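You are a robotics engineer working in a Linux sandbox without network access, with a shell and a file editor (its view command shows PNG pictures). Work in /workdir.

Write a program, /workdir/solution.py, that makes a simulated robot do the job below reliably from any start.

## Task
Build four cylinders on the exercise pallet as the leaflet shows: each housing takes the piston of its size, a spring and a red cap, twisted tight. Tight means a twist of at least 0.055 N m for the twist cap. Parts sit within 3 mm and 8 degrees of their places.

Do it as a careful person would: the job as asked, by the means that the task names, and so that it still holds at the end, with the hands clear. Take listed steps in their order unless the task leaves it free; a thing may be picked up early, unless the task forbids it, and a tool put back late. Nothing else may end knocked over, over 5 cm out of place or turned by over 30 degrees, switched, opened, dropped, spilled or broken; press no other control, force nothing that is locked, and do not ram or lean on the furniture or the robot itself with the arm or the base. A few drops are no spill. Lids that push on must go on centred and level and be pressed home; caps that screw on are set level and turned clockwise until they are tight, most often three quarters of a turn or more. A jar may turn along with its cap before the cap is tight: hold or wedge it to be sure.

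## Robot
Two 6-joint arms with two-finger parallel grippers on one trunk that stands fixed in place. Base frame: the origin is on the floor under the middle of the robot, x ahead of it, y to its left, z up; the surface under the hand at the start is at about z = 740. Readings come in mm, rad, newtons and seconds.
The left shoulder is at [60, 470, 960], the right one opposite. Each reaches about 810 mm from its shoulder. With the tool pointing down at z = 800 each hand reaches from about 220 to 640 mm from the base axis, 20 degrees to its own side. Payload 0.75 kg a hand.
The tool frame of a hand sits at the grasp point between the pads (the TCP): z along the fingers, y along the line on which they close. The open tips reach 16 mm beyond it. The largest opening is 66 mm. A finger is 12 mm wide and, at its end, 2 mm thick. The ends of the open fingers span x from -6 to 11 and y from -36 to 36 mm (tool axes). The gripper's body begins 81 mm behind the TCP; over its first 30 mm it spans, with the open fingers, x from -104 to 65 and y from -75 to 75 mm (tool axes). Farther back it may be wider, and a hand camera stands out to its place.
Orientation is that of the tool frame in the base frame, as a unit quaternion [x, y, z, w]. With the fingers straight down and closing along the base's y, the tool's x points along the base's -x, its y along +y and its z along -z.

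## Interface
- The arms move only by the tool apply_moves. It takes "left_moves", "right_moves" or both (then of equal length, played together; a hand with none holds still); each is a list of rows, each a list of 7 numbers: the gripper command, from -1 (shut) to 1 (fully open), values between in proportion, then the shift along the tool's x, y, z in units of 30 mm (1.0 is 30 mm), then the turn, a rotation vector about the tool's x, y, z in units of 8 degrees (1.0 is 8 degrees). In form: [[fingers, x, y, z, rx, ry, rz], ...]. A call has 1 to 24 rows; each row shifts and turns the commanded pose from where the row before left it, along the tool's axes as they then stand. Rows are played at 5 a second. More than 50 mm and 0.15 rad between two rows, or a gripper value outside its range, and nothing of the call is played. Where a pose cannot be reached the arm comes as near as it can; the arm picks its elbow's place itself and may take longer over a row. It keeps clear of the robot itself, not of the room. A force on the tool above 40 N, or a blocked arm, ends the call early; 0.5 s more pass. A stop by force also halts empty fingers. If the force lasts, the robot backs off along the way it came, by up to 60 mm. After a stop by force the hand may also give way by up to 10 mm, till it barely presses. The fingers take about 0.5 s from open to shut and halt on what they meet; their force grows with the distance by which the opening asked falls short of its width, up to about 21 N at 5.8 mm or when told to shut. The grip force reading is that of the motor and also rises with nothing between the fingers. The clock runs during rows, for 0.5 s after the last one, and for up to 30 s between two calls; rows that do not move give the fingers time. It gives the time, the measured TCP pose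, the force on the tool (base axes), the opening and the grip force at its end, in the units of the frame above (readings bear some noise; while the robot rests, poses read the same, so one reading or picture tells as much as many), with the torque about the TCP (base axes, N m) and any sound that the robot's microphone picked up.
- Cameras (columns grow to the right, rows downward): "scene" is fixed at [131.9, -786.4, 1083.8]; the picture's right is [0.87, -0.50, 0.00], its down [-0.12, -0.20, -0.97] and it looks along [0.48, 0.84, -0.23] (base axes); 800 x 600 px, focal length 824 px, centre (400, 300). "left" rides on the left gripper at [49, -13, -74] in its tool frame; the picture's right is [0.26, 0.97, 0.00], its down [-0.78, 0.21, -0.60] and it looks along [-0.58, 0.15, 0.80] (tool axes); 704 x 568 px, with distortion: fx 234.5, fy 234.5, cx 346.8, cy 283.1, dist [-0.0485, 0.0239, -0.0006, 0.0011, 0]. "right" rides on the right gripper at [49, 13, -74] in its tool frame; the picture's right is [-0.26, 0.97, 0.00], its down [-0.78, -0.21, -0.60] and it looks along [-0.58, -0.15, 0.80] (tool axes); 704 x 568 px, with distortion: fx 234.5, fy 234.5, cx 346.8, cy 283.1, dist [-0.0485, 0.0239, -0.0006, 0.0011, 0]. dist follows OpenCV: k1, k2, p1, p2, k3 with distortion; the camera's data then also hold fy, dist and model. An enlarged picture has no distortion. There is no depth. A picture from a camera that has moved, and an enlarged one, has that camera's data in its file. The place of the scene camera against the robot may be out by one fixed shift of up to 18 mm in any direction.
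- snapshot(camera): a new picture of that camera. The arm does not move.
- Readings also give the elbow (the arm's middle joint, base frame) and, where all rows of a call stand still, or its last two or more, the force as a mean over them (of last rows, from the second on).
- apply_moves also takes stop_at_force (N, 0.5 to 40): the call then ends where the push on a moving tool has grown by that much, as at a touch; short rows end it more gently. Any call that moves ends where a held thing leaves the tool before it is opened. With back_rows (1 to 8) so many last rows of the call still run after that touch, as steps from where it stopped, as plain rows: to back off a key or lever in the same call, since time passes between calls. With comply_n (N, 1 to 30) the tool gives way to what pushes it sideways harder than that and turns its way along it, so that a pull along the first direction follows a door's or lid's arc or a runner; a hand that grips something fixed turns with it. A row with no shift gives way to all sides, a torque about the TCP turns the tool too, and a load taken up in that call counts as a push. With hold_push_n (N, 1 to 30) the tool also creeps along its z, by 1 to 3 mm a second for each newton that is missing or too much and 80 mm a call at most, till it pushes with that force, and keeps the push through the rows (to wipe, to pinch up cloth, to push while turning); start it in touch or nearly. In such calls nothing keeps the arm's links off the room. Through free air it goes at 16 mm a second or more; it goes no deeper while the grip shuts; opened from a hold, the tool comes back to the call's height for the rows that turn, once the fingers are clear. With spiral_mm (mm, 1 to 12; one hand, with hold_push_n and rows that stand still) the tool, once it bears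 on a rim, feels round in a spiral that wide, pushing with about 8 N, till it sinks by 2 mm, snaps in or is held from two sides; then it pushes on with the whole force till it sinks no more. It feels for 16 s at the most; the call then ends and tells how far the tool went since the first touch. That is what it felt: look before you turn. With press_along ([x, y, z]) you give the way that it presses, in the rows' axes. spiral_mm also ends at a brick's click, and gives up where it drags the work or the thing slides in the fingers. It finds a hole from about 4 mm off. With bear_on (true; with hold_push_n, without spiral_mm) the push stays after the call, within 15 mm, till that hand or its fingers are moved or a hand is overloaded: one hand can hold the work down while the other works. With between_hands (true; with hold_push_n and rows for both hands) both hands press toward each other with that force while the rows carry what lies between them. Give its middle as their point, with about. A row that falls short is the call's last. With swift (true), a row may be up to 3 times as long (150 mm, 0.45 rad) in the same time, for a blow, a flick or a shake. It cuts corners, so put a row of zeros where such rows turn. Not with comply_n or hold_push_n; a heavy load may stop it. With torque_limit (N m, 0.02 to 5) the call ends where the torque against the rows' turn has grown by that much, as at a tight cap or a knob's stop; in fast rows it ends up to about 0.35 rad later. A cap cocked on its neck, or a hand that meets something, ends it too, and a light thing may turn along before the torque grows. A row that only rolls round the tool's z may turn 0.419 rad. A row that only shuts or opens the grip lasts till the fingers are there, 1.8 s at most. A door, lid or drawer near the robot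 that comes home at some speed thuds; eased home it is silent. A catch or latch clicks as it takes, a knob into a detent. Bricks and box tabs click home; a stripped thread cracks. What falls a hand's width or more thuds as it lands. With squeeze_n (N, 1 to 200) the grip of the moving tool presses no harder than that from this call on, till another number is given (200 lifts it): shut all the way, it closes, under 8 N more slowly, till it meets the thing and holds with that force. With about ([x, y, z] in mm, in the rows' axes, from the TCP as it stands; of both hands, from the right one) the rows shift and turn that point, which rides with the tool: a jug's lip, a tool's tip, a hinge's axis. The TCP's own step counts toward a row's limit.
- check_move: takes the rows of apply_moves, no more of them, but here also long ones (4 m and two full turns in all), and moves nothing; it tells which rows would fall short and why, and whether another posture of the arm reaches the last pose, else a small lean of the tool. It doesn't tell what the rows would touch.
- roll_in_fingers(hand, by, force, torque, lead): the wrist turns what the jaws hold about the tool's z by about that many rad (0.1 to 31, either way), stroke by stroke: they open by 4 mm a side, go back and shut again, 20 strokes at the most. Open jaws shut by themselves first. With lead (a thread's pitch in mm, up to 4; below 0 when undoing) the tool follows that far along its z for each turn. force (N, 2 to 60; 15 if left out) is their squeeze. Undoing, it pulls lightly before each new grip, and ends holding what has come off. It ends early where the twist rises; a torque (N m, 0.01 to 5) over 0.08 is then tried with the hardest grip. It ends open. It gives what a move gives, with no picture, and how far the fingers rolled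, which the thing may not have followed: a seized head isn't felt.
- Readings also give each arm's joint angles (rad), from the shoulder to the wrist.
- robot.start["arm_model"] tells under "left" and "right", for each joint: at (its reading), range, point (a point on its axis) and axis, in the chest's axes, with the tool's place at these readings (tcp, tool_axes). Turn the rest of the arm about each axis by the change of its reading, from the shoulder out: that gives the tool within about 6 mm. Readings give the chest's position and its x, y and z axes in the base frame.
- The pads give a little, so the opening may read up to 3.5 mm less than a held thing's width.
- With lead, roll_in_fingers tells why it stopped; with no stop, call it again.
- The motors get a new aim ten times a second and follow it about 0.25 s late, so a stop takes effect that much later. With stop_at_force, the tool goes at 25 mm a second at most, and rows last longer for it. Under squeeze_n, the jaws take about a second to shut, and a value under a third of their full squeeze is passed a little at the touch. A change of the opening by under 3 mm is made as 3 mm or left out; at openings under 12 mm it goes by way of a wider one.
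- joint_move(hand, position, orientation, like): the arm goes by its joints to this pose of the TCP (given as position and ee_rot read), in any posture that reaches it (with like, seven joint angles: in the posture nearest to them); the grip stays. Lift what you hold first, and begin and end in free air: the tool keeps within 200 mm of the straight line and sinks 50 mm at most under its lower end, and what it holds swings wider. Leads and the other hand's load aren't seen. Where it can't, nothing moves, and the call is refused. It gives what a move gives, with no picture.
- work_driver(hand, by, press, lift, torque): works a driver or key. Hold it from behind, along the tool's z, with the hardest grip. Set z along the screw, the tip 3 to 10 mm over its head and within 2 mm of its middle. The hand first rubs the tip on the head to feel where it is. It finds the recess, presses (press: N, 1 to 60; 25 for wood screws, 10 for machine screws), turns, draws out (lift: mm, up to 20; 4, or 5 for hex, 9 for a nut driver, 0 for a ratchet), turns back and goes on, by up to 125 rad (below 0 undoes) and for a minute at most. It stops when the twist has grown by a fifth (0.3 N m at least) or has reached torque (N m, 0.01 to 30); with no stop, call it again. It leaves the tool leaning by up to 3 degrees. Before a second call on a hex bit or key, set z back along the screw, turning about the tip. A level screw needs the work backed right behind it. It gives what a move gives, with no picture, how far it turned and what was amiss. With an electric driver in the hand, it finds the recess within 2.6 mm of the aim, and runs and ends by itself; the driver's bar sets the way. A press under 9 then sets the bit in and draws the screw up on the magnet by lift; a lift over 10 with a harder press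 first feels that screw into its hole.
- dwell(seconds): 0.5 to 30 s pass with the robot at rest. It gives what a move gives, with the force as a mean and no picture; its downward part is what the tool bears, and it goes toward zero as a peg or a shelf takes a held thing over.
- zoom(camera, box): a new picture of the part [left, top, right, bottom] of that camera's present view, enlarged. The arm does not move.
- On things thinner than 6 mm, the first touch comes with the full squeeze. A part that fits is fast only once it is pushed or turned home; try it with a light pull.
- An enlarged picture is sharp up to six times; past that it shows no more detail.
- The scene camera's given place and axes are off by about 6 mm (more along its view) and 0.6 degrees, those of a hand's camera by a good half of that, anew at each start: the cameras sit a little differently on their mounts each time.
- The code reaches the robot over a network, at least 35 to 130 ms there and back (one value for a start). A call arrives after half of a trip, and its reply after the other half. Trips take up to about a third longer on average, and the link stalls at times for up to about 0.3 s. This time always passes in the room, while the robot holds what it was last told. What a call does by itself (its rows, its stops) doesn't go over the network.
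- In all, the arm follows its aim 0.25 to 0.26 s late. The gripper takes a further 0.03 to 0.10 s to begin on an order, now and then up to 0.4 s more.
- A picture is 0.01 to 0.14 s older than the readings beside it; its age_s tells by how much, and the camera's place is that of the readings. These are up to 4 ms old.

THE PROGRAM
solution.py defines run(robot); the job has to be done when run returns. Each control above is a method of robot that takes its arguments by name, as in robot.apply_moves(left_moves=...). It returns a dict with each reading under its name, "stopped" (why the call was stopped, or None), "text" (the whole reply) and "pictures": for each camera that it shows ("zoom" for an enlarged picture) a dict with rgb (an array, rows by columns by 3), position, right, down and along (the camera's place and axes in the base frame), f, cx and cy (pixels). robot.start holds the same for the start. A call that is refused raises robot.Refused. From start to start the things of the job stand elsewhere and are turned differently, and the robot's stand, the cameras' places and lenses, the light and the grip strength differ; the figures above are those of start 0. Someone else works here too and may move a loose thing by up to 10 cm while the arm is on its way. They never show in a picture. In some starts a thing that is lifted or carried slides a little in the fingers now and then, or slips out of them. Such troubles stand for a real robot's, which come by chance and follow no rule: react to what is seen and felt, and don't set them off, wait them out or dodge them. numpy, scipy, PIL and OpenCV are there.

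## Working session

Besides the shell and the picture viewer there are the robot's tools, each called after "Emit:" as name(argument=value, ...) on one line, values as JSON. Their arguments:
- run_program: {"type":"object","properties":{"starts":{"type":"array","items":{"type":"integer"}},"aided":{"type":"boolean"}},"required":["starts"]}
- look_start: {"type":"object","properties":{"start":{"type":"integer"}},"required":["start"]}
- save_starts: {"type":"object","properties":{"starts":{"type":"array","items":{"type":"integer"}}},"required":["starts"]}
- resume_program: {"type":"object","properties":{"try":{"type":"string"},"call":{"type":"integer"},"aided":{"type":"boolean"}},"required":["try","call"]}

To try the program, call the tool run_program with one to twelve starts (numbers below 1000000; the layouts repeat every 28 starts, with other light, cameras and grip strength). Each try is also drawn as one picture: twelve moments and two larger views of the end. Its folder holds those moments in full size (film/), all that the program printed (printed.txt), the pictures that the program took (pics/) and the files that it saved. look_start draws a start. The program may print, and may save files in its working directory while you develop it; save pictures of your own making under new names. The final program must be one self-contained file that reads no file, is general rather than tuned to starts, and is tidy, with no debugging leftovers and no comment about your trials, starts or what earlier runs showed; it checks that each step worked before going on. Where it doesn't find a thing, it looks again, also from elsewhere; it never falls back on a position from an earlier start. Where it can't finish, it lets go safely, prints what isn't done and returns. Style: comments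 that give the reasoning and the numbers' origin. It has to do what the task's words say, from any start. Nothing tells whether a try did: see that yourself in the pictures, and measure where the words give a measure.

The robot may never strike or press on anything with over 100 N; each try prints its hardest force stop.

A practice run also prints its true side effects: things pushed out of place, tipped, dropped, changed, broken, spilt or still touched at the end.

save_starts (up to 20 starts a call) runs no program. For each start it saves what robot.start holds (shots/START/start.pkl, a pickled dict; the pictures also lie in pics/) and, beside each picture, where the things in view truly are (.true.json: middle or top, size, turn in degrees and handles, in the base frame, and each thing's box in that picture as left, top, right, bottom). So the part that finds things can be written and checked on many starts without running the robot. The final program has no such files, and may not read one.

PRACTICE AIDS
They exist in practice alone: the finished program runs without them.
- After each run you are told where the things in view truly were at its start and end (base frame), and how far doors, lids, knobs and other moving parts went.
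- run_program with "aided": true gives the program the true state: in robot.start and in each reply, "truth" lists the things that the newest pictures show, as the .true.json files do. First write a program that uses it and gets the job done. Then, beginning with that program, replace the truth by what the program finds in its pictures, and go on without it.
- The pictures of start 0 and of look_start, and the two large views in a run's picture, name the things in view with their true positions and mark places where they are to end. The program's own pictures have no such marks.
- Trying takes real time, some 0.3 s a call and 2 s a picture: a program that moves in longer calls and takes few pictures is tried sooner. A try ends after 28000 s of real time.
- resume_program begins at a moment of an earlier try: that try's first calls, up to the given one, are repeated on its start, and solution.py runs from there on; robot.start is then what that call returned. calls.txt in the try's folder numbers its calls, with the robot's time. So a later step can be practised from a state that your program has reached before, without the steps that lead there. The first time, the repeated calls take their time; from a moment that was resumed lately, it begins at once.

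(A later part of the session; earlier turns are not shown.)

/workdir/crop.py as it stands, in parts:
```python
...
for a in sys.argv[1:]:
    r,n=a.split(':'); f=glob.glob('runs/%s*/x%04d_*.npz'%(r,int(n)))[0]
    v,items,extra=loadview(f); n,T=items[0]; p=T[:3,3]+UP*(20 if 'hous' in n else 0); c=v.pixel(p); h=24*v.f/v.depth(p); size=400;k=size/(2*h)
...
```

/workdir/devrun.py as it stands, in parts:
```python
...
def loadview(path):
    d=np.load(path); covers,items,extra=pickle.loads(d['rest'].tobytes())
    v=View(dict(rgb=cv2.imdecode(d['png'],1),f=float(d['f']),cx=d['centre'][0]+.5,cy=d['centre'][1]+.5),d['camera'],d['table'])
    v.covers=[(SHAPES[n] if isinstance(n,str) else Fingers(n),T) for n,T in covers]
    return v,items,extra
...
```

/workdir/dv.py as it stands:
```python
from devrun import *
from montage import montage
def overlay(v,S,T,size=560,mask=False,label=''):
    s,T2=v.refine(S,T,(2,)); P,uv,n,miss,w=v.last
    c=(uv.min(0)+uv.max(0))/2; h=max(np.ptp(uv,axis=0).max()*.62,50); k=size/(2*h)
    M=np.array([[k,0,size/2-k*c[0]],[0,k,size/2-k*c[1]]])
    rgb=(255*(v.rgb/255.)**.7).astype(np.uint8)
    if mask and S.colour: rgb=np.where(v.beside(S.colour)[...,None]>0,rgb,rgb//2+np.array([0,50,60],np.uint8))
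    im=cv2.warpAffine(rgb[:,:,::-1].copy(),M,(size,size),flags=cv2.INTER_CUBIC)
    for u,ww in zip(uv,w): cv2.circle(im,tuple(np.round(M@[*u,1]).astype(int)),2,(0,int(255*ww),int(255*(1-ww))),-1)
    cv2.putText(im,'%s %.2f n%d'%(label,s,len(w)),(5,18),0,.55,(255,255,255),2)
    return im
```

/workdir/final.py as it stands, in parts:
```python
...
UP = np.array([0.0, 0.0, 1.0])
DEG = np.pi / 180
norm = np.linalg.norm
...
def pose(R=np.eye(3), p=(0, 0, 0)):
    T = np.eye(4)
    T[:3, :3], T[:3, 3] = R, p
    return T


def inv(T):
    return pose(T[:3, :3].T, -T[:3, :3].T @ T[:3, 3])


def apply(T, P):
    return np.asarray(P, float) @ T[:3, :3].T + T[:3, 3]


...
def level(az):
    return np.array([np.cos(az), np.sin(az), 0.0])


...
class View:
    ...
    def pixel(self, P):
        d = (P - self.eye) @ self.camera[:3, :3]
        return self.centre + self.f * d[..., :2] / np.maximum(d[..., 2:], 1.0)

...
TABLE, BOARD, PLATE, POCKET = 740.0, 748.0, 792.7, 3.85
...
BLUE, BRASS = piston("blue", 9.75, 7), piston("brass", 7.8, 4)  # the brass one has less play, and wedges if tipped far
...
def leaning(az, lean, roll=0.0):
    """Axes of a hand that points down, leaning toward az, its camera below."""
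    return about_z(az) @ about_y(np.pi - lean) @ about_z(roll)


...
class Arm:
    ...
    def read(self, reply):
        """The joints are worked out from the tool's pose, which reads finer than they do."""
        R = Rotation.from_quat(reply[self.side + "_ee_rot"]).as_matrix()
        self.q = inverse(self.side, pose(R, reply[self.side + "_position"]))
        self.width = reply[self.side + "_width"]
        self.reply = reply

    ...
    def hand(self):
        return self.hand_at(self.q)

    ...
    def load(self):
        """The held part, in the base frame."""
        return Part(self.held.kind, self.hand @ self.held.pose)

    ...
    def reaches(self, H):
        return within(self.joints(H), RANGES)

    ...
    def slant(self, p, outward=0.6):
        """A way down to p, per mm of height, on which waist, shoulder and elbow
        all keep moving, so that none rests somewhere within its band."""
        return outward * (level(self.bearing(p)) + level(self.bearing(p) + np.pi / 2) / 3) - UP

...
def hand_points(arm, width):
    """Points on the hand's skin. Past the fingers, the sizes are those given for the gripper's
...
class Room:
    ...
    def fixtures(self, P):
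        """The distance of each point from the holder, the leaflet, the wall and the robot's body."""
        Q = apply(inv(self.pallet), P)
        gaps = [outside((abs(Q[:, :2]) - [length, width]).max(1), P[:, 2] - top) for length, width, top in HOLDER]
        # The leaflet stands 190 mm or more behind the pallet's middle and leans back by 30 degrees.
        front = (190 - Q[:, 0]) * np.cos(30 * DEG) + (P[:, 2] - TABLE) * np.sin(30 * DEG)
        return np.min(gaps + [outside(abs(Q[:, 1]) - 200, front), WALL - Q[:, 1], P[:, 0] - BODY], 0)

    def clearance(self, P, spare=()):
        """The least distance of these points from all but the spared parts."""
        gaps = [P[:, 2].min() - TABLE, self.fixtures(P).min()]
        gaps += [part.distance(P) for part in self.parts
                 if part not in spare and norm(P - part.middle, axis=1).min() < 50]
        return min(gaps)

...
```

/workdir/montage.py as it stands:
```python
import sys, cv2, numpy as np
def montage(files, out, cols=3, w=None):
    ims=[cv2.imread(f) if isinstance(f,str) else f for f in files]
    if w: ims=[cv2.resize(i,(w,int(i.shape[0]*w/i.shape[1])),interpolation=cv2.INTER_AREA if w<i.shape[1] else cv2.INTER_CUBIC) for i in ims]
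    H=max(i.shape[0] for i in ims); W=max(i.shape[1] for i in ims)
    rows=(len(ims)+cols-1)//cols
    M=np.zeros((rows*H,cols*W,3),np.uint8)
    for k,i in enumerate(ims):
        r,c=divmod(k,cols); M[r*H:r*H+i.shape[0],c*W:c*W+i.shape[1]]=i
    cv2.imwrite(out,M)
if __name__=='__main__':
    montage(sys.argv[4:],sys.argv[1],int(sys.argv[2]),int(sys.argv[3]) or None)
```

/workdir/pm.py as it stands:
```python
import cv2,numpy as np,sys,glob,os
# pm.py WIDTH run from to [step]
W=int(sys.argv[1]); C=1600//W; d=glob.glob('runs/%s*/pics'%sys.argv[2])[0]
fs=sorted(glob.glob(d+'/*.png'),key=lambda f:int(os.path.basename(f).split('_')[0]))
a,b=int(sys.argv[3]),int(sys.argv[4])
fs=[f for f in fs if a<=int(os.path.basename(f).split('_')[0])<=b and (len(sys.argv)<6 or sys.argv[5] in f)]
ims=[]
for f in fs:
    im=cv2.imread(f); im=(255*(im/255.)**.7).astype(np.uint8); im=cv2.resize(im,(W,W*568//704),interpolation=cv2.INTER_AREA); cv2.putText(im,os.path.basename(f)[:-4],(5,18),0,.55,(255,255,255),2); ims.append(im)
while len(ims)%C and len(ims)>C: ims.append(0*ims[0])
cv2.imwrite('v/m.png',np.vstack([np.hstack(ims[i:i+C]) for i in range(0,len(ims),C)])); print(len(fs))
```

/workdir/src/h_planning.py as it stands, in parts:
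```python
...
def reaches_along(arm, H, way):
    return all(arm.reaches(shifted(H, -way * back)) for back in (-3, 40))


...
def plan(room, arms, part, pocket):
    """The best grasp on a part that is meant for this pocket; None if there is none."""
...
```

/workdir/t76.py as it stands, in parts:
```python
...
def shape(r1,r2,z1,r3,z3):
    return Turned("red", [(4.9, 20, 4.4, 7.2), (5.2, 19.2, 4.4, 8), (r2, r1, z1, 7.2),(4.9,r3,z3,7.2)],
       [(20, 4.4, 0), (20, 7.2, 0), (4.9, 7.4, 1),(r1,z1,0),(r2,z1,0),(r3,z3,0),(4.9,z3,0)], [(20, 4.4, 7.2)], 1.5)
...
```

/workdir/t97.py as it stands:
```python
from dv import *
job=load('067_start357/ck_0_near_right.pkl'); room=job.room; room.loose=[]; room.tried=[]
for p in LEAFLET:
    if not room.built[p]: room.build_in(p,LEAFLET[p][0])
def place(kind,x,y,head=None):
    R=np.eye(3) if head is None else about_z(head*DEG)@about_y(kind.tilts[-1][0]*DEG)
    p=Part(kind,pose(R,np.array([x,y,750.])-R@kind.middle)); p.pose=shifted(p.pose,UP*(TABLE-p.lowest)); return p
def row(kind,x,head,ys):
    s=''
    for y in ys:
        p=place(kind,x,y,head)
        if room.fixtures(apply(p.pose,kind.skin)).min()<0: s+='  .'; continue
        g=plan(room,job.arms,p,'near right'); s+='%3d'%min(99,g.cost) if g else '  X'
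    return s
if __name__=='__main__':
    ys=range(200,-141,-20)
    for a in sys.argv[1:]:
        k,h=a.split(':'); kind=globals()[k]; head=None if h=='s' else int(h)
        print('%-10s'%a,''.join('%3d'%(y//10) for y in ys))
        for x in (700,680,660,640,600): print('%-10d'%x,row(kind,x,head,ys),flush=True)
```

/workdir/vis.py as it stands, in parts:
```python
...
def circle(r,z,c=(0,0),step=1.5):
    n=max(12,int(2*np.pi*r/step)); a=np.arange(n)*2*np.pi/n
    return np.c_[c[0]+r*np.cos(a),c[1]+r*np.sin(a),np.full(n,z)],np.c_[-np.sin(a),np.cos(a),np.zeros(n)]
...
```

View /workdir/v/m.png

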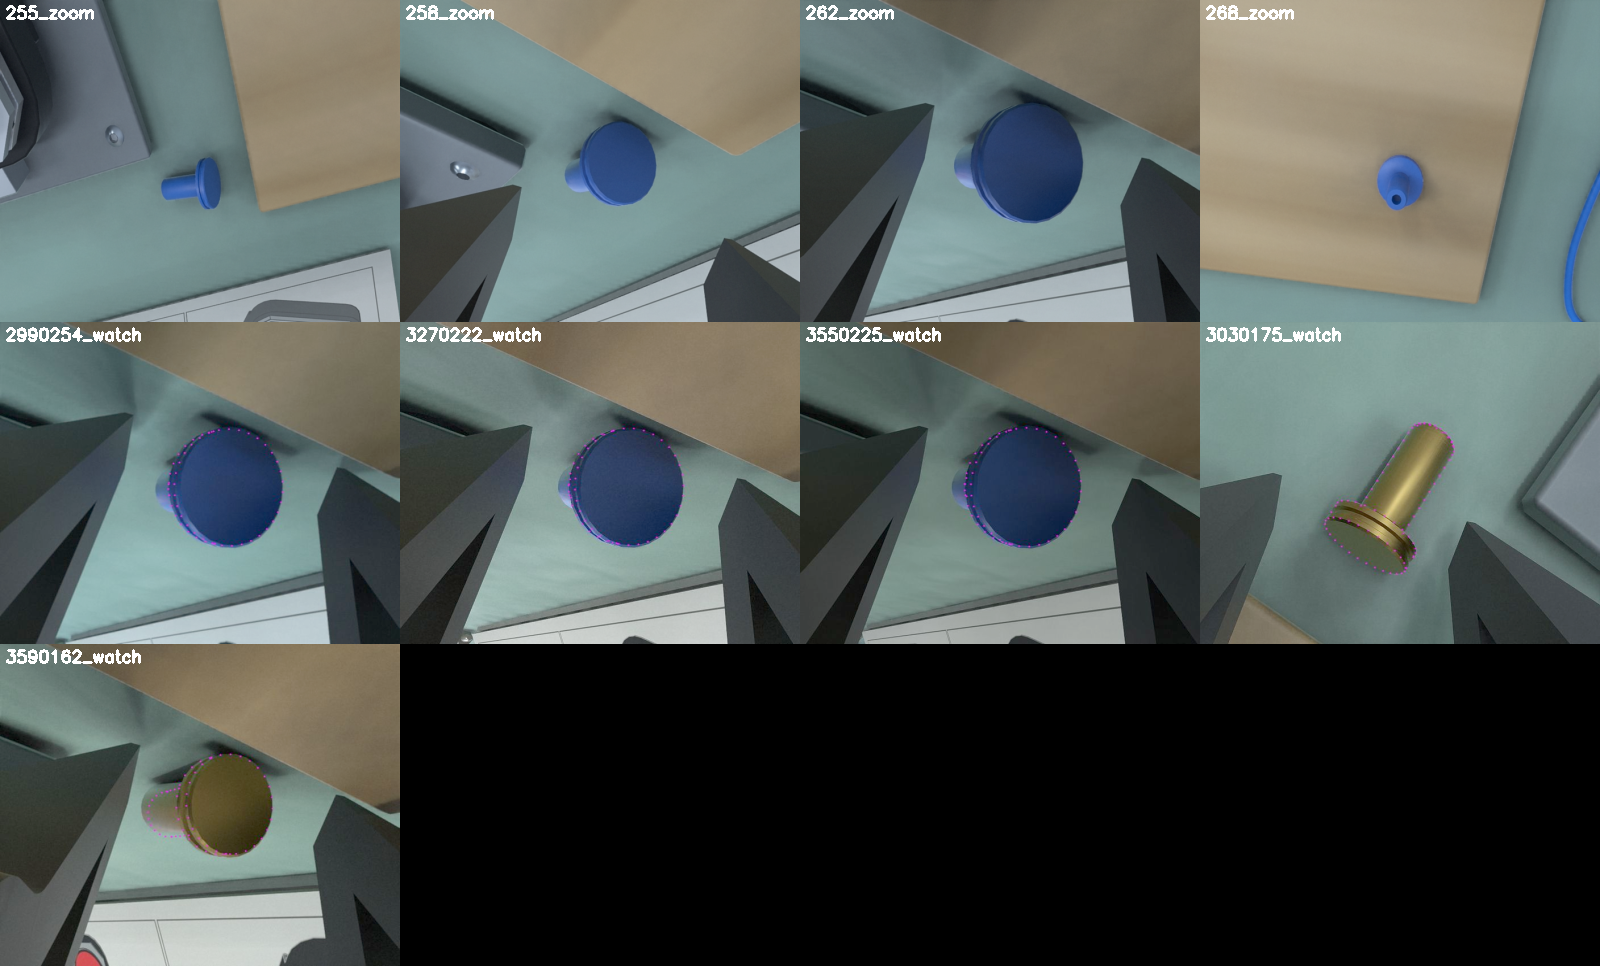

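```bash
cd /workdir; cat > t105.py <<'E'
from dv import *
from t97 import place
job=load('067_start355/ck_1_near_left.pkl'); room=job.room; room.loose=[]; room.tried=[]
print(room.pallet[:3,3],np.arctan2(room.pallet[1,0],room.pallet[0,0])/DEG)
arm=job.arms[0]
def table(p,height,span,turn):
    heading=np.arctan2(p.pose[1,2],p.pose[0,2])
    print(p.kind.name,p.middle,'heading',heading/DEG,'fix',room.fixtures(apply(p.pose,p.kind.skin)).min(),'grip',height)
    for sgn in (1,-1):
      leans=range(24,50,3)
      print('  %2d '%sgn+' '.join('%9d'%l for l in leans))
      for az in range(-90,21,10):
        row=[]
        for lean in leans:
            L=sgn*lean*DEG; a=(az+(0 if sgn>0 else 180))*DEG
            q=apply(p.pose,UP*height)+4*np.sin(L)*level(a); q[2]=max(p.lowest+2.2+5.05*abs(np.sin(L)),0 if turn else q[2]-3)
            H=pose(leaning(a,L),q)
            if not arm.reaches(H): row.append('        .'); continue
            P=apply(H,hand_points(arm,round(span+11)))
            r='R' if not reaches_along(arm,H,arm.slant(q)) else ' '
            row.append('%s%4.0f/%3.0f'%(r,room.clearance(P[120:],[p]),room.fixtures(P[:120]).min()))
        print('%4d '%az+' '.join(row))
if __name__=='__main__':
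  for kind,x,y,h in ((BLUE,641,106,160),(BRASS,636,116,130),(BLUE,646,135,-90)):
    p=place(kind,x,y,h); table(p,2.2,2*kind.hull[0][0],0)
    g=plan(room,job.arms,p,'near left'); print(g and (g.cost,g.span,g.opening,np.arccos(-g.hand[2,2])/DEG,np.arctan2(g.hand[1,2],g.hand[0,2])/DEG))
E
python3 t105.py
```

```text
[521.2  37.5 792.7] 0.5437517771125082
blue piston [641.  106.  747.4] heading 160.0 fix 2.614429850622855 grip 2.2
   1        24        27        30        33        36        39        42        45        48
 -90         .         .         .         .         .         .         .         .         .
 -80         .         .         .         .         .         .         .         .         .
 -70         .         .         .         .         .         .         .         .         .
 -60         .         .         .         .         .    21/ -5    23/ -5    20/ -4    15/ -4
 -50         .         .         . R  13/ -7    13/ -8    14/ -8    15/ -9    14/ -9    15/ -9
 -40         .         .         .     6/ -6     8/ -7     7/ -8     5/ -9     1/-11         .
 -30         .         .         .     5/ -4     1/ -7    -1/ -8     2/ -9         .         .
 -20         .         .         .    -4/ -4    -2/ -7    -5/ -9    -8/-12    -7/-15   -10/-17
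 -10         .         .         .         .   -10/ -7   -10/ -9   -11/-12   -15/-13   -20/-14
   0         .         .         .         .         .         . R -24/ -5   -24/ -6   -24/ -8
  10         .         .         .         .         .         .         .         .         .
  20         .         .         .         .         .         .         .         .         .
  -1        24        27        30        33        36        39        42        45        48
 -90         .         .         .         .         .         .         .         .         .
 -80         .         .         .         .         .         .         .         .         .
 -70         .         .         .         .         .         .         .         .         .
 -60         .         .         .         . R  21/ -4    22/ -5    19/ -5    11/ -5     2/ -6
 -50         .         .         .    13/-10    14/-10    14/ -9    13/ -9    11/ -9     2/ -9
 -40         .         .         .         .         .         .         . R   3/-14         .
 -30         .         .         .         .         .         .         .         .         .
 -20         .         .         . R  -1/ -9    -2/-12    -6/-15    -5/-16    -3/-15    -7/-15
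 -10         .         .         . R  -7/ -9    -7/-12    -8/-15   -10/-18   -11/-19   -12/-20
   0         .         .         .         .         . R -21/-10   -21/-11   -24/-13   -33/-14
  10         .         .         .         .         .         .         .         .         .
  20         .         .         .         .         .         .         .         .         .
None
brass piston [636.  116.  746.4] heading 130.0 fix 1.926099454486831 grip 2.2
   1        24        27        30        33        36        39        42        45        48
 -90         .         .         .         .         .         .         .         .         .
 -80         .         .         .         .         .         .         .         .         .
 -70         .         .         .         .         .         . R  23/ -5    18/ -5    14/ -5
 -60         .         .         . R  23/ -5    25/ -6    27/ -7    23/ -6    18/ -6    14/ -6
 -50         .         .    16/ -8    17/ -8    18/ -8    18/ -7    18/ -7    18/ -8    14/ -9
 -40         .         .    12/-11    11/-12    10/-12     9/-12     7/-11         .         .
 -30         . R   8/-10     6/-11     3/-11     6/-12     6/-12     3/-13         .         .
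 -20         .         .     0/ -8     3/ -9    -2/ -9    -3/-11    -3/-11    -5/-12         .
 -10         .         . R  -4/ -5    -4/ -6    -5/ -9    -7/-11   -12/-14   -17/-16   -19/-19
   0         .         .         .         . R -18/ -9   -18/-11   -18/-12   -18/-14   -21/-15
  10         .         .         .         .         .         .         .         .         .
  20         .         .         .         .         .         .         .         .         .
  -1        24        27        30        33        36        39        42        45        48
 -90         .         .         .         .         .         .         .         .         .
 -80         .         .         .         .         .         .         .         .         .
 -70         .         .         .         .         .         . R  18/ -5     9/ -5     1/ -5
 -60         .         .         .    24/ -6    25/ -5    26/ -6    18/ -6     9/ -6     1/ -6
 -50         .         .    17/ -7    17/ -8    17/ -8    18/ -9    18/ -9     9/ -9     1/ -8
 -40         .         .         .         .         .         .     8/-10         .         .
 -30         .         .         .         .         .         .         .         .         .
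 -20         .         .         .    -0/-12    -2/-12     1/-13    -1/-14    -4/-16         .
 -10         .         .    -2/ -8    -0/-11    -4/-14    -5/-17    -6/-20    -6/-20   -11/-20
   0         .         .         .         .   -15/-14   -15/-17   -17/-19   -26/-20   -32/-21
  10         .         .         .         .         .         .         .         .         .
  20         .         .         .         .         .         .         .         .         .
None
blue piston [646.  135.  747.4] heading -90.0 fix 16.332766488330208 grip 2.2
   1        24        27        30        33        36        39        42        45        48
 -90         .         .         .         .         .         .         .         .         .
 -80         .         .         .         .         .         .         .         .         .
 -70         .         .         . R  39/ 12    35/ 12    30/ 12    25/ 12    20/ 12    15/ 12
 -60         . R  49/ 10    44/ 10    39/ 10    35/ 10    30/ 10    25/ 10    20/ 10    15/ 10
 -50 R  48/ 10    48/ 10    44/ 10    39/  9    35/  9    30/  9    25/  9    20/  9    15/ 10
 -40    25/  9    26/  9    26/  9    27/ 10    35/ 10    30/ 10    25/ 10         .         .
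 -30    18/  9    18/  9    17/  9    17/  8    17/  8    19/  8         .         .         .
 -20    10/  7    10/  7     8/  6     6/  6     7/  6     7/  6     5/  6         .         .
 -10 R   7/  3     4/  3     0/  3    -2/  3     1/  1    -2/  0    -5/  1    -2/  1    -4/ -0
   0         .     3/  0     0/ -1    -4/ -2    -8/ -2   -10/ -2    -8/ -3   -10/ -5   -11/ -7
  10         .         .         .    -4/  3    -8/  1   -12/ -1   -10/ -3   -15/ -5   -15/ -8
  20         .         .         .         .         .         .         .         .         .
  -1        24        27        30        33        36        39        42        45        48
 -90         .         .         .         .         .         .         .         .         .
 -80         .         .         .         .         .         .         .         .         .
 -70         .         .         . R  44/ 12    36/ 12    27/ 12    19/ 12    11/ 12     2/ 12
 -60         .    55/ 10    52/ 10    44/ 10    36/ 10    27/ 10    19/ 10    11/ 10     2/ 10
 -50    48/  9    49/  9    49/  9    44/  9    36/  9    27/  9    19/  9    11/ 10     2/ 10
 -40         .         .         .         .         .    27/ 10    19/ 10         .         .
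 -30         .         .         .         .         .         .         .         .         .
 -20         .         .         .         .     7/  7     5/  7     5/  7         .         .
 -10     5/  3     1/  4    -1/  2     2/  1    -2/  1    -4/  1    -1/ -1    -3/ -2    -7/ -2
   0         .     1/ -2    -2/ -2    -7/ -2    -9/ -3    -6/ -5    -9/ -7   -12/ -7    -7/ -7
  10         .         . R  -2/ -0    -7/ -2   -11/ -4   -10/ -5   -16/ -8   -23/-10   -23/-12
  20         .         .         .         .         .         .         .         .         .
(np.float64(31.745826299507733), 19.5, 35.5, np.float64(38.00000000000001), np.float64(-69.0))
```

```bash
cd /workdir; cat dv.py; ls runs/072_start359 | head -40 | tr '\n' ' '; grep -n "def show" -A25 src/a_base.py
```

```text
from devrun import *
from montage import montage
def overlay(v,S,T,size=560,mask=False,label=''):
    s,T2=v.refine(S,T,(2,)); P,uv,n,miss,w=v.last
    c=(uv.min(0)+uv.max(0))/2; h=max(np.ptp(uv,axis=0).max()*.62,50); k=size/(2*h)
    M=np.array([[k,0,size/2-k*c[0]],[0,k,size/2-k*c[1]]])
    rgb=(255*(v.rgb/255.)**.7).astype(np.uint8)
    if mask and S.colour: rgb=np.where(v.beside(S.colour)[...,None]>0,rgb,rgb//2+np.array([0,50,60],np.uint8))
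    im=cv2.warpAffine(rgb[:,:,::-1].copy(),M,(size,size),flags=cv2.INTER_CUBIC)
    for u,ww in zip(uv,w): cv2.circle(im,tuple(np.round(M@[*u,1]).astype(int)),2,(0,int(255*ww),int(255*(1-ww))),-1)
    cv2.putText(im,'%s %.2f n%d'%(label,s,len(w)),(5,18),0,.55,(255,255,255),2)
    return im
calls.txt ck_0_far_left.pkl ck_0_far_right.pkl ck_0_near_left.pkl ck_0_near_right.pkl ck_1_far_left.pkl ck_1_far_right.pkl ck_1_near_left.pkl ck_1_near_right.pkl ck_2_far_left.pkl ck_2_far_right.pkl ck_2_near_left.pkl ck_2_near_right.pkl ck_3_far_left.pkl ck_3_far_right.pkl ck_3_near_left.pkl ck_3_near_right.pkl ck_end.pkl film film.png log.txt pics printed.txt solution.py x0037_scan.jpg x0037_scan.npz x0038_rec.jpg x0038_rec.npz x0039_rec.jpg x0039_rec.npz x0040_rec.jpg x0040_rec.npz x0042_scan.jpg x0042_scan.npz x0043_rec.jpg x0043_rec.npz x0044_rec.jpg x0044_rec.npz x0046_scan.jpg x0046_scan.npz 93:def show(v, items, name, extra=None):
94-    if QUIET[0]:
95-        return
96-    im = v.rgb[:, :, ::-1].copy()
97-    for S, T in items:
98-        for u in v.outline(S, T)[1][::2]:
99-            cv2.circle(im, tuple(np.round(u * 16).astype(int)), 14, (255, 0, 255), -1, cv2.LINE_AA, 4)
100-    n = getattr(ROBOT[0], "n", 0)
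101-    cv2.imwrite(f"x{n:04d}_{name.replace(' ', '_')}.jpg", im, [cv2.IMWRITE_JPEG_QUALITY, 80])
102-    import pickle
103-    if KEEP[0]:
104-        np.savez(f"x{n:04d}_{name}", png=cv2.imencode(".png", v.rgb)[1], f=v.f, centre=v.centre, camera=v.camera, table=v.table,
105-                 rest=np.frombuffer(pickle.dumps(([(NAME(S), T) for S, T in v.covers], [(NAME(S), T) for S, T in items], extra)), np.uint8))
106-
107-
108-KEEP = [True]
109-NAMES = {}
110-
111-
112-def NAME(S):
113-    return NAMES.get(id(S)) or getattr(S, 'width', None)
114-
115-# DEV-END
```

```bash
cd /workdir; cat > t106.py <<'E'
from dv import *
import glob
# orthographic views of the holder at chosen heights
run='072_start359'; job=load(run+'/ck_1_far_left.pkl'); room=job.room; Pl=room.pallet
cands=[]
for f in sorted(glob.glob(f'runs/{run}/x*_scan.npz')):
    v,_,_=loadview(f); e=apply(inv(Pl),v.eye); print(f[-14:],e.round())
E
python3 t106.py; ls runs/072_start359/pics | sort -n | grep png | head -24 | tr '\n' ' '; python3 pm.py 400 072_start359 3 60
```

```text
x0037_scan.npz [-113.  252.  196.]
x0042_scan.npz [ 46. 245. 193.]
x0046_scan.npz [-121.  380.  197.]
x0050_scan.npz [-43. 362. 194.]
x0074_scan.npz [ 24. 380. 194.]
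x0102_scan.npz [-137.  349.  198.]
x0128_scan.npz [-139.  405.  196.]
x0155_scan.npz [ 35. 152. 175.]
x0175_scan.npz [-213.   48.  195.]
x0197_scan.npz [-213. -126.  196.]
x0225_scan.npz [-65. 186. 195.]
x0252_scan.npz [-100.  283.  197.]
x0280_scan.npz [ 68. 315. 188.]
x0309_scan.npz [-107. -261.  192.]
x0331_scan.npz [-213. -127.  195.]
x0359_scan.npz [ -45. -215.  190.]
x0386_scan.npz [ -44. -312.  192.]
x0432_scan.npz [-107. -262.  195.]
x0434_scan.npz [  30. -261.  185.]
x0439_scan.npz [-116. -393.  195.]
x0444_scan.npz [  42. -388.  190.]
x0449_scan.npz [-113.  251.  194.]
x0451_scan.npz [ 45. 245. 194.]
x0455_scan.npz [-122.  380.  197.]
x0459_scan.npz [ 40. 378. 193.]
x0463_scan.npz [-118. -486.  191.]
x0471_scan.npz [  41. -484.  188.]
x0475_scan.npz [-120.  472.  194.]
x0481_scan.npz [ 40. 474. 193.]
x0483_scan.npz [-209.   59.  191.]
x0486_scan.npz [-224.  227.  197.]
x0489_scan.npz [-216. -231.  195.]
x0492_scan.npz [-240.  376.  196.]
x0495_scan.npz [-233. -391.  198.]
x0498_scan.npz [-187. -392.  192.]
x0529_scan.npz [  15. -210.  183.]
x0547_scan.npz [-210.  -63.  196.]
x0604_scan.npz [  27. -262.  190.]
x0732_scan.npz [  26. -325.  190.]
x0833_scan.npz [  22. -387.  190.]
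000_left.png 000_right.png 000_scene.png 002_right.png 005_zoom.png 007_zoom.png 011_left.png 013_zoom.png 015_zoom.png 019_zoom.png 022_zoom.png 024_zoom.png 027_zoom.png 030_zoom.png 034_zoom.png 036_zoom.png 039_zoom.png 041_zoom.png 044_zoom.png 046_left.png 047_zoom.png 048_zoom.png 050_zoom.png 052_left.png 25
```

View /workdir/v/m.png

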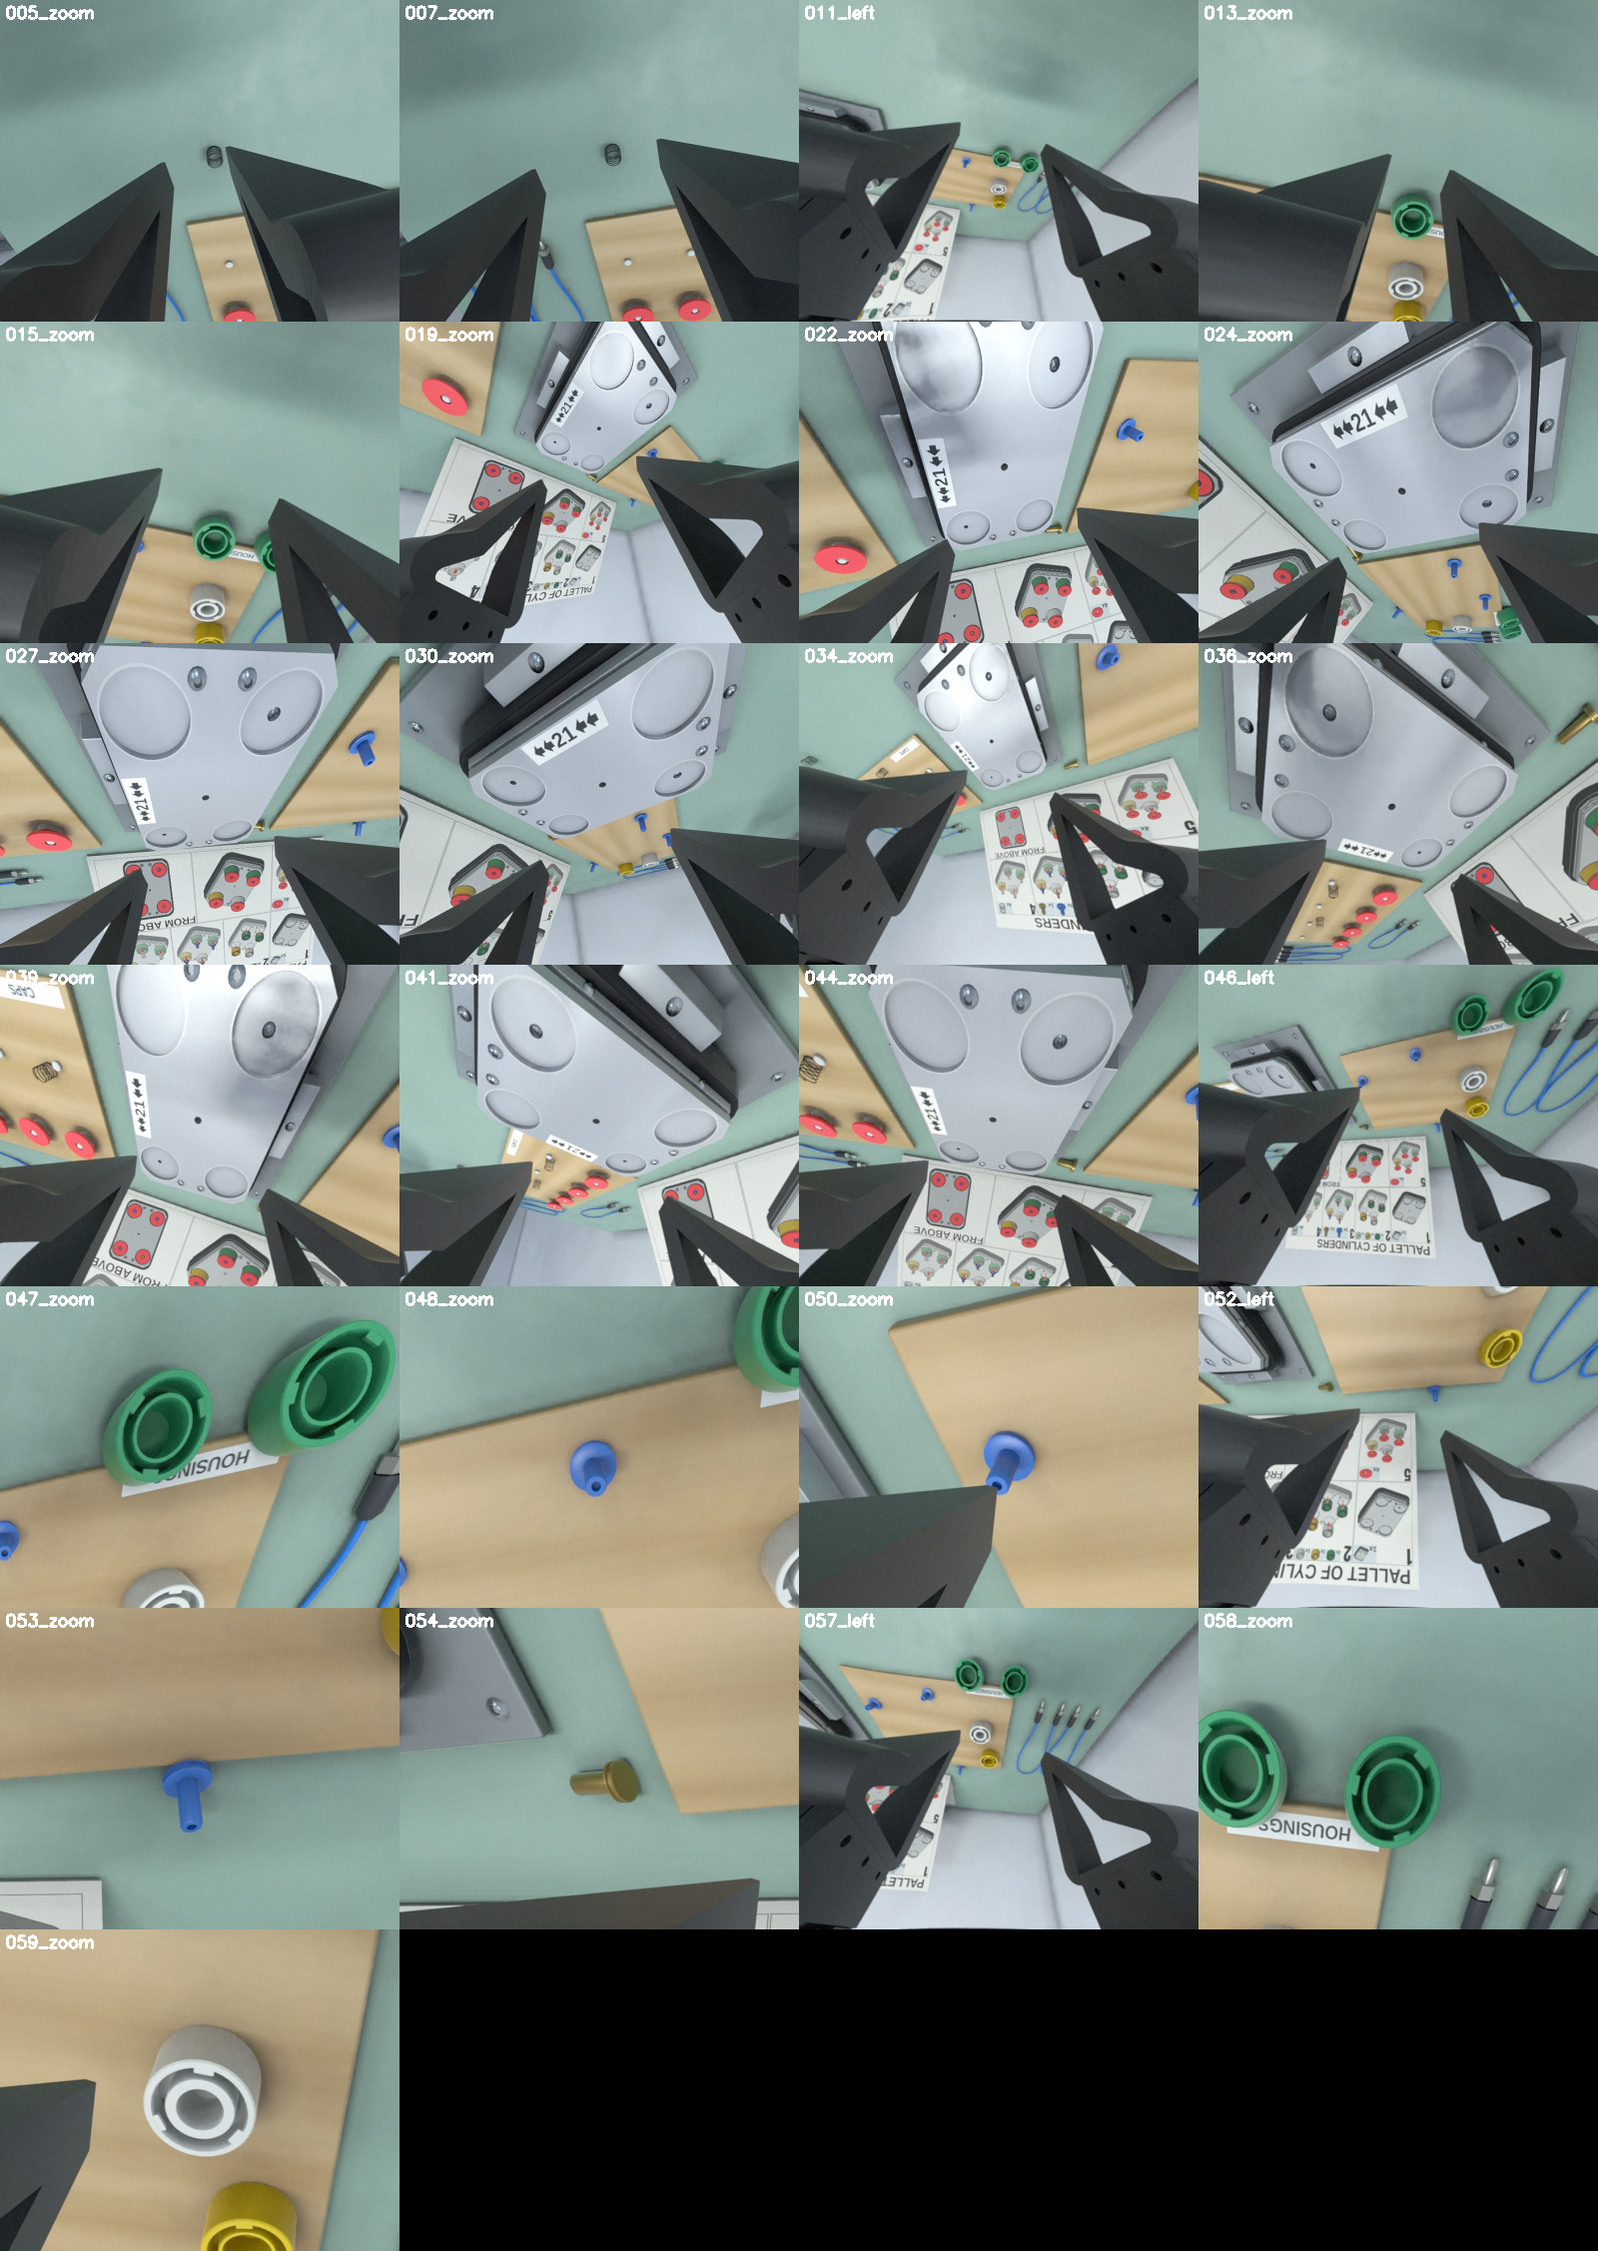

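```bash
cd /workdir; cat > t106.py <<'E'
from dv import *
import glob
run='072_start359'; job=load(run+'/ck_1_far_left.pkl'); room=job.room; Pl=room.pallet
def box(x0,x1,y0,y1,z0,z1):
    C=[(x0,y0),(x1,y0),(x1,y1),(x0,y1)]; E=[]
    for z in (z0,z1): E+=[((*C[i],z),(*C[(i+1)%4],z)) for i in range(4)]
    return E+[((*c,z0),(*c,z1)) for c in C]
M=[((255,0,255),box(-105,105,-82,82,740,750)),((0,255,255),box(-88,88,-62,62,760,783)),((0,0,255),box(-25,25,63,78,750,770)+box(-25,25,-78,-63,750,770)+box(88,103,-25,25,750,770)+box(-103,-88,-25,25,750,770))]
exec(open('/tmp/M.py').read()) if os.path.exists('/tmp/M.py') else None
ims=[]
for a in sys.argv[1:]:
    r,n=a.split(':'); f=glob.glob('runs/%s*/x%04d_*.npz'%(r,int(n)))[0]
    Pl=load(glob.glob('/workdir/runs/%s*/ck_0_far_right.pkl'%r)[0]).room.pallet
    v,_,_=loadview(f); im=(255*(v.rgb[:,:,::-1]/255.)**.6).astype(np.uint8).copy()
    allp=[]
    k=1
    pts=[]
    for col,E in M:
        for p,q in E:
            P=np.linspace(p,q,max(2,int(norm(np.subtract(p,q))/2.5)))-[0,0,PLATE]; W=apply(Pl,P)
            ok=apply(inv(v.camera),W)[:,2]>10
            for u in v.pixel(W[ok]): pts.append((u,col))
    U=np.array([u for u,c in pts]); h,w=im.shape[:2]; U=U[(U[:,0]>0)&(U[:,0]<w)&(U[:,1]>0)&(U[:,1]<h)]
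    c=(U.min(0)+U.max(0))/2; hh=np.ptp(U,axis=0).max()*.55; k=800/(2*hh)
    A=np.array([[k,0,400-k*c[0]],[0,k,400-k*c[1]]]); im=cv2.warpAffine(im,A,(800,800),flags=cv2.INTER_CUBIC)
    for u,col in pts:
        u=A@[*u,1]
        if abs(u).max()<3000: cv2.circle(im,tuple(np.round(u*16).astype(int)),18,col,-1,cv2.LINE_AA,4)
    cv2.putText(im,a,(5,18),0,.55,(255,255,255),2); ims.append(im)
cv2.imwrite('v/m.png',np.vstack([np.hstack(ims[i:i+2]) for i in range(0,len(ims),2)]))
E
rm -f /tmp/M.py; ls runs/072_start359 | grep jpg | sed -n '28,75p' | tr '\n' ' ' | sed 's/.jpg//g'; python3 t106.py 072_start359:155 072_start359:156 072_start359:175 072_start359:529
```

```text
x0103_rec x0106_watch x0111_watch x0116_held x0123_held x0126_seated x0128_scan x0129_rec x0130_rec x0133_watch x0137_watch x0142_held x0150_held x0153_seated x0155_scan x0156_rec x0158_watch x0162_watch x0166_held x0175_scan x0176_rec x0179_watch x0183_watch x0189_held x0197_scan x0198_rec x0201_watch x0204_watch x0208_held x0209_housing x0219_held x0222_housing x0223_seated x0225_scan x0226_rec x0228_watch x0232_watch x0236_held x0237_housing x0246_held x0249_housing x0250_seated x0252_scan x0253_rec x0255_watch x0259_watch x0263_held x0264_housing 
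```

View /workdir/v/m.png

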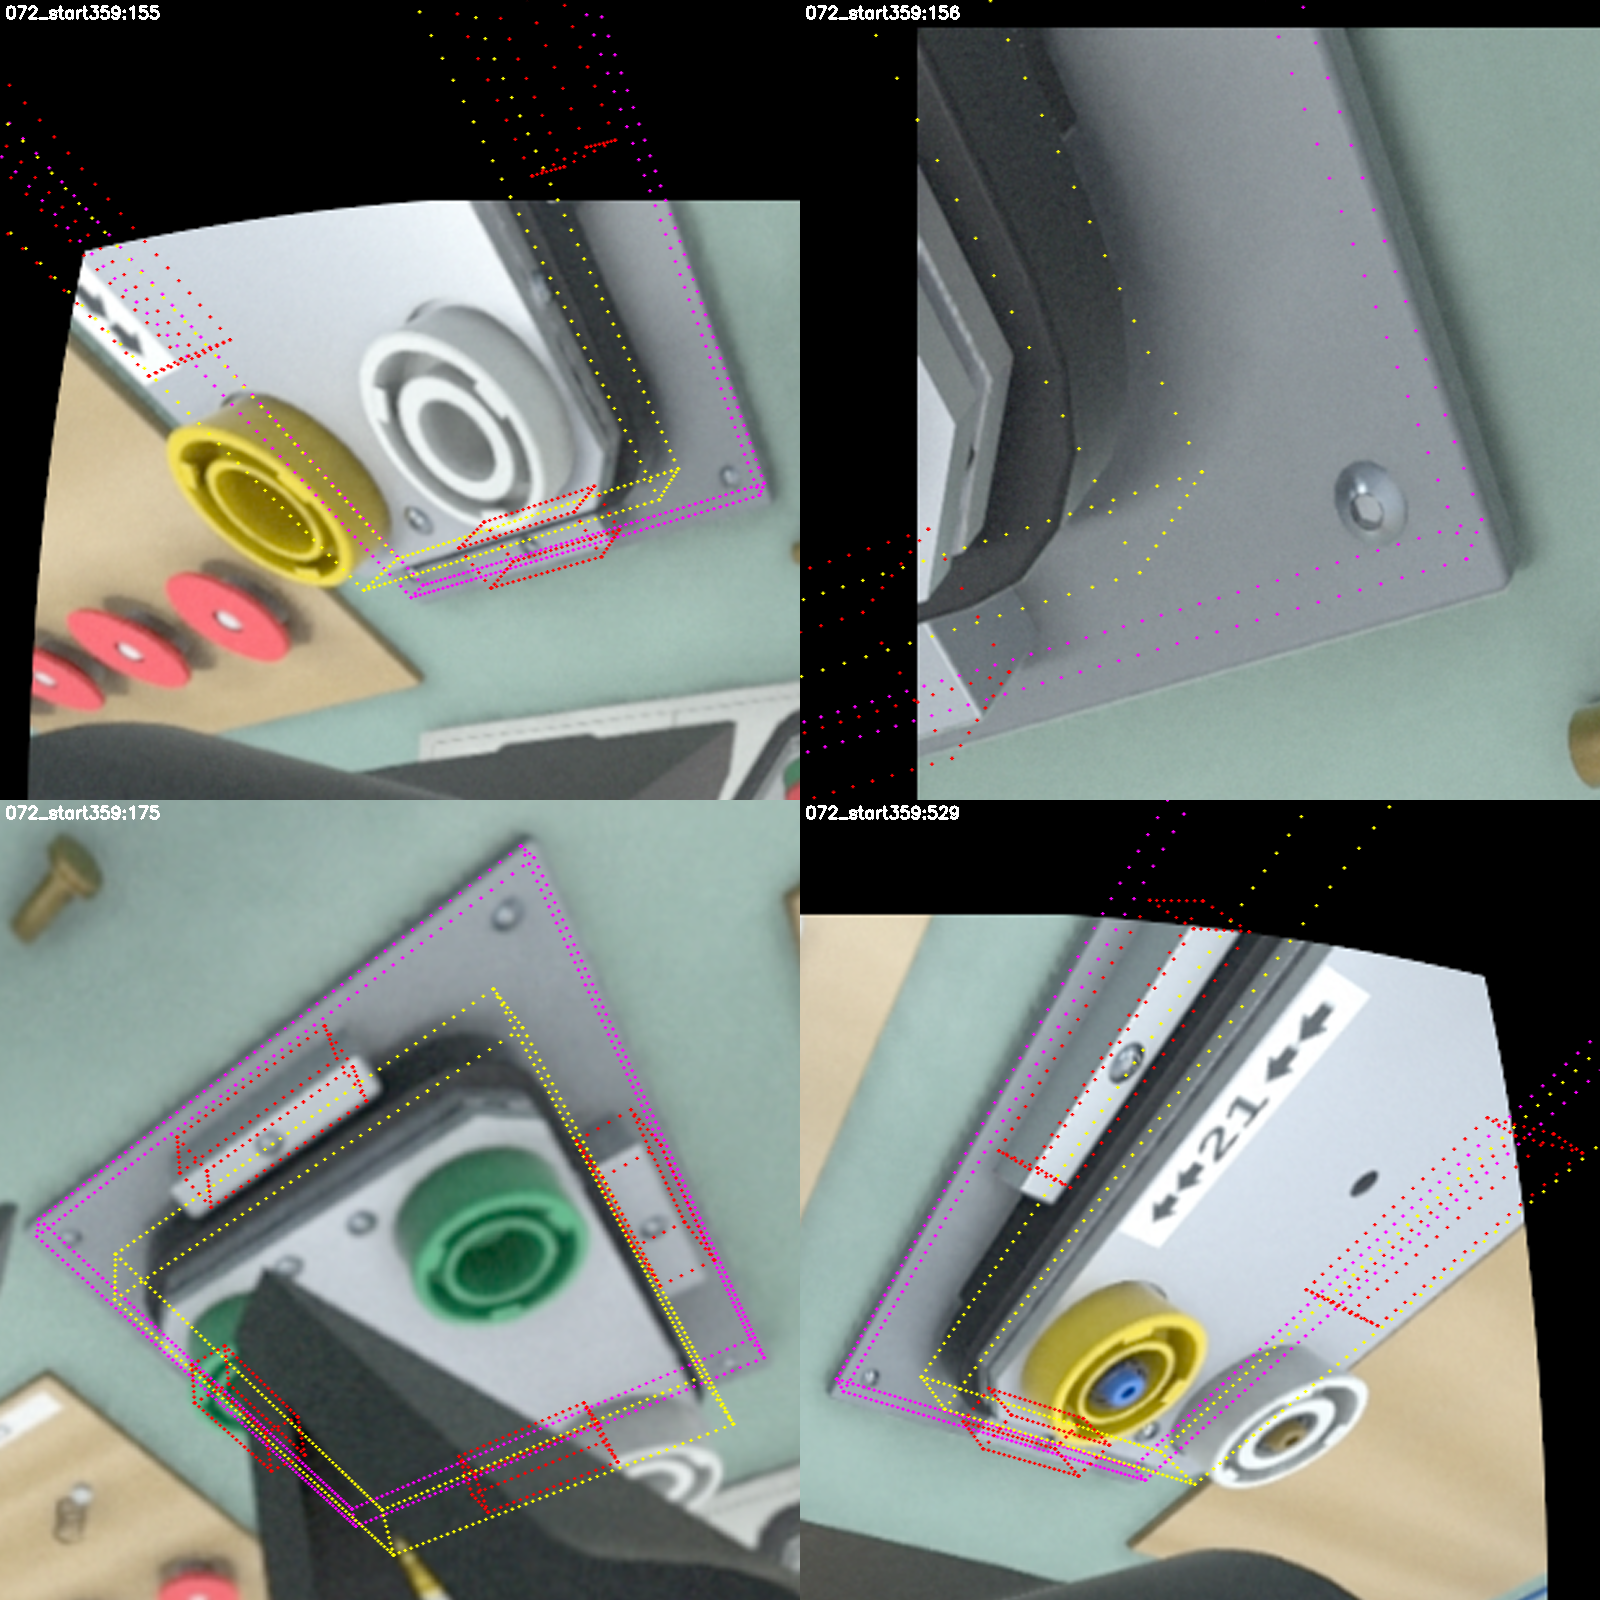

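```bash
cd /workdir; cat > /tmp/M.py <<'E'
M=[((255,0,255),box(-108,108,-84,84,740,752)),((0,255,255),box(-86,86,-60,60,752,782)),((0,0,255),box(-27,27,61,73,752,776)+box(-27,27,-73,-61,752,776)+box(87,99,-27,27,752,776)+box(-99,-87,-27,27,752,776))]
E
python3 t106.py 072_start359:158 072_start359:156 072_start359:175 072_start359:529
```

```text
(no output)
```

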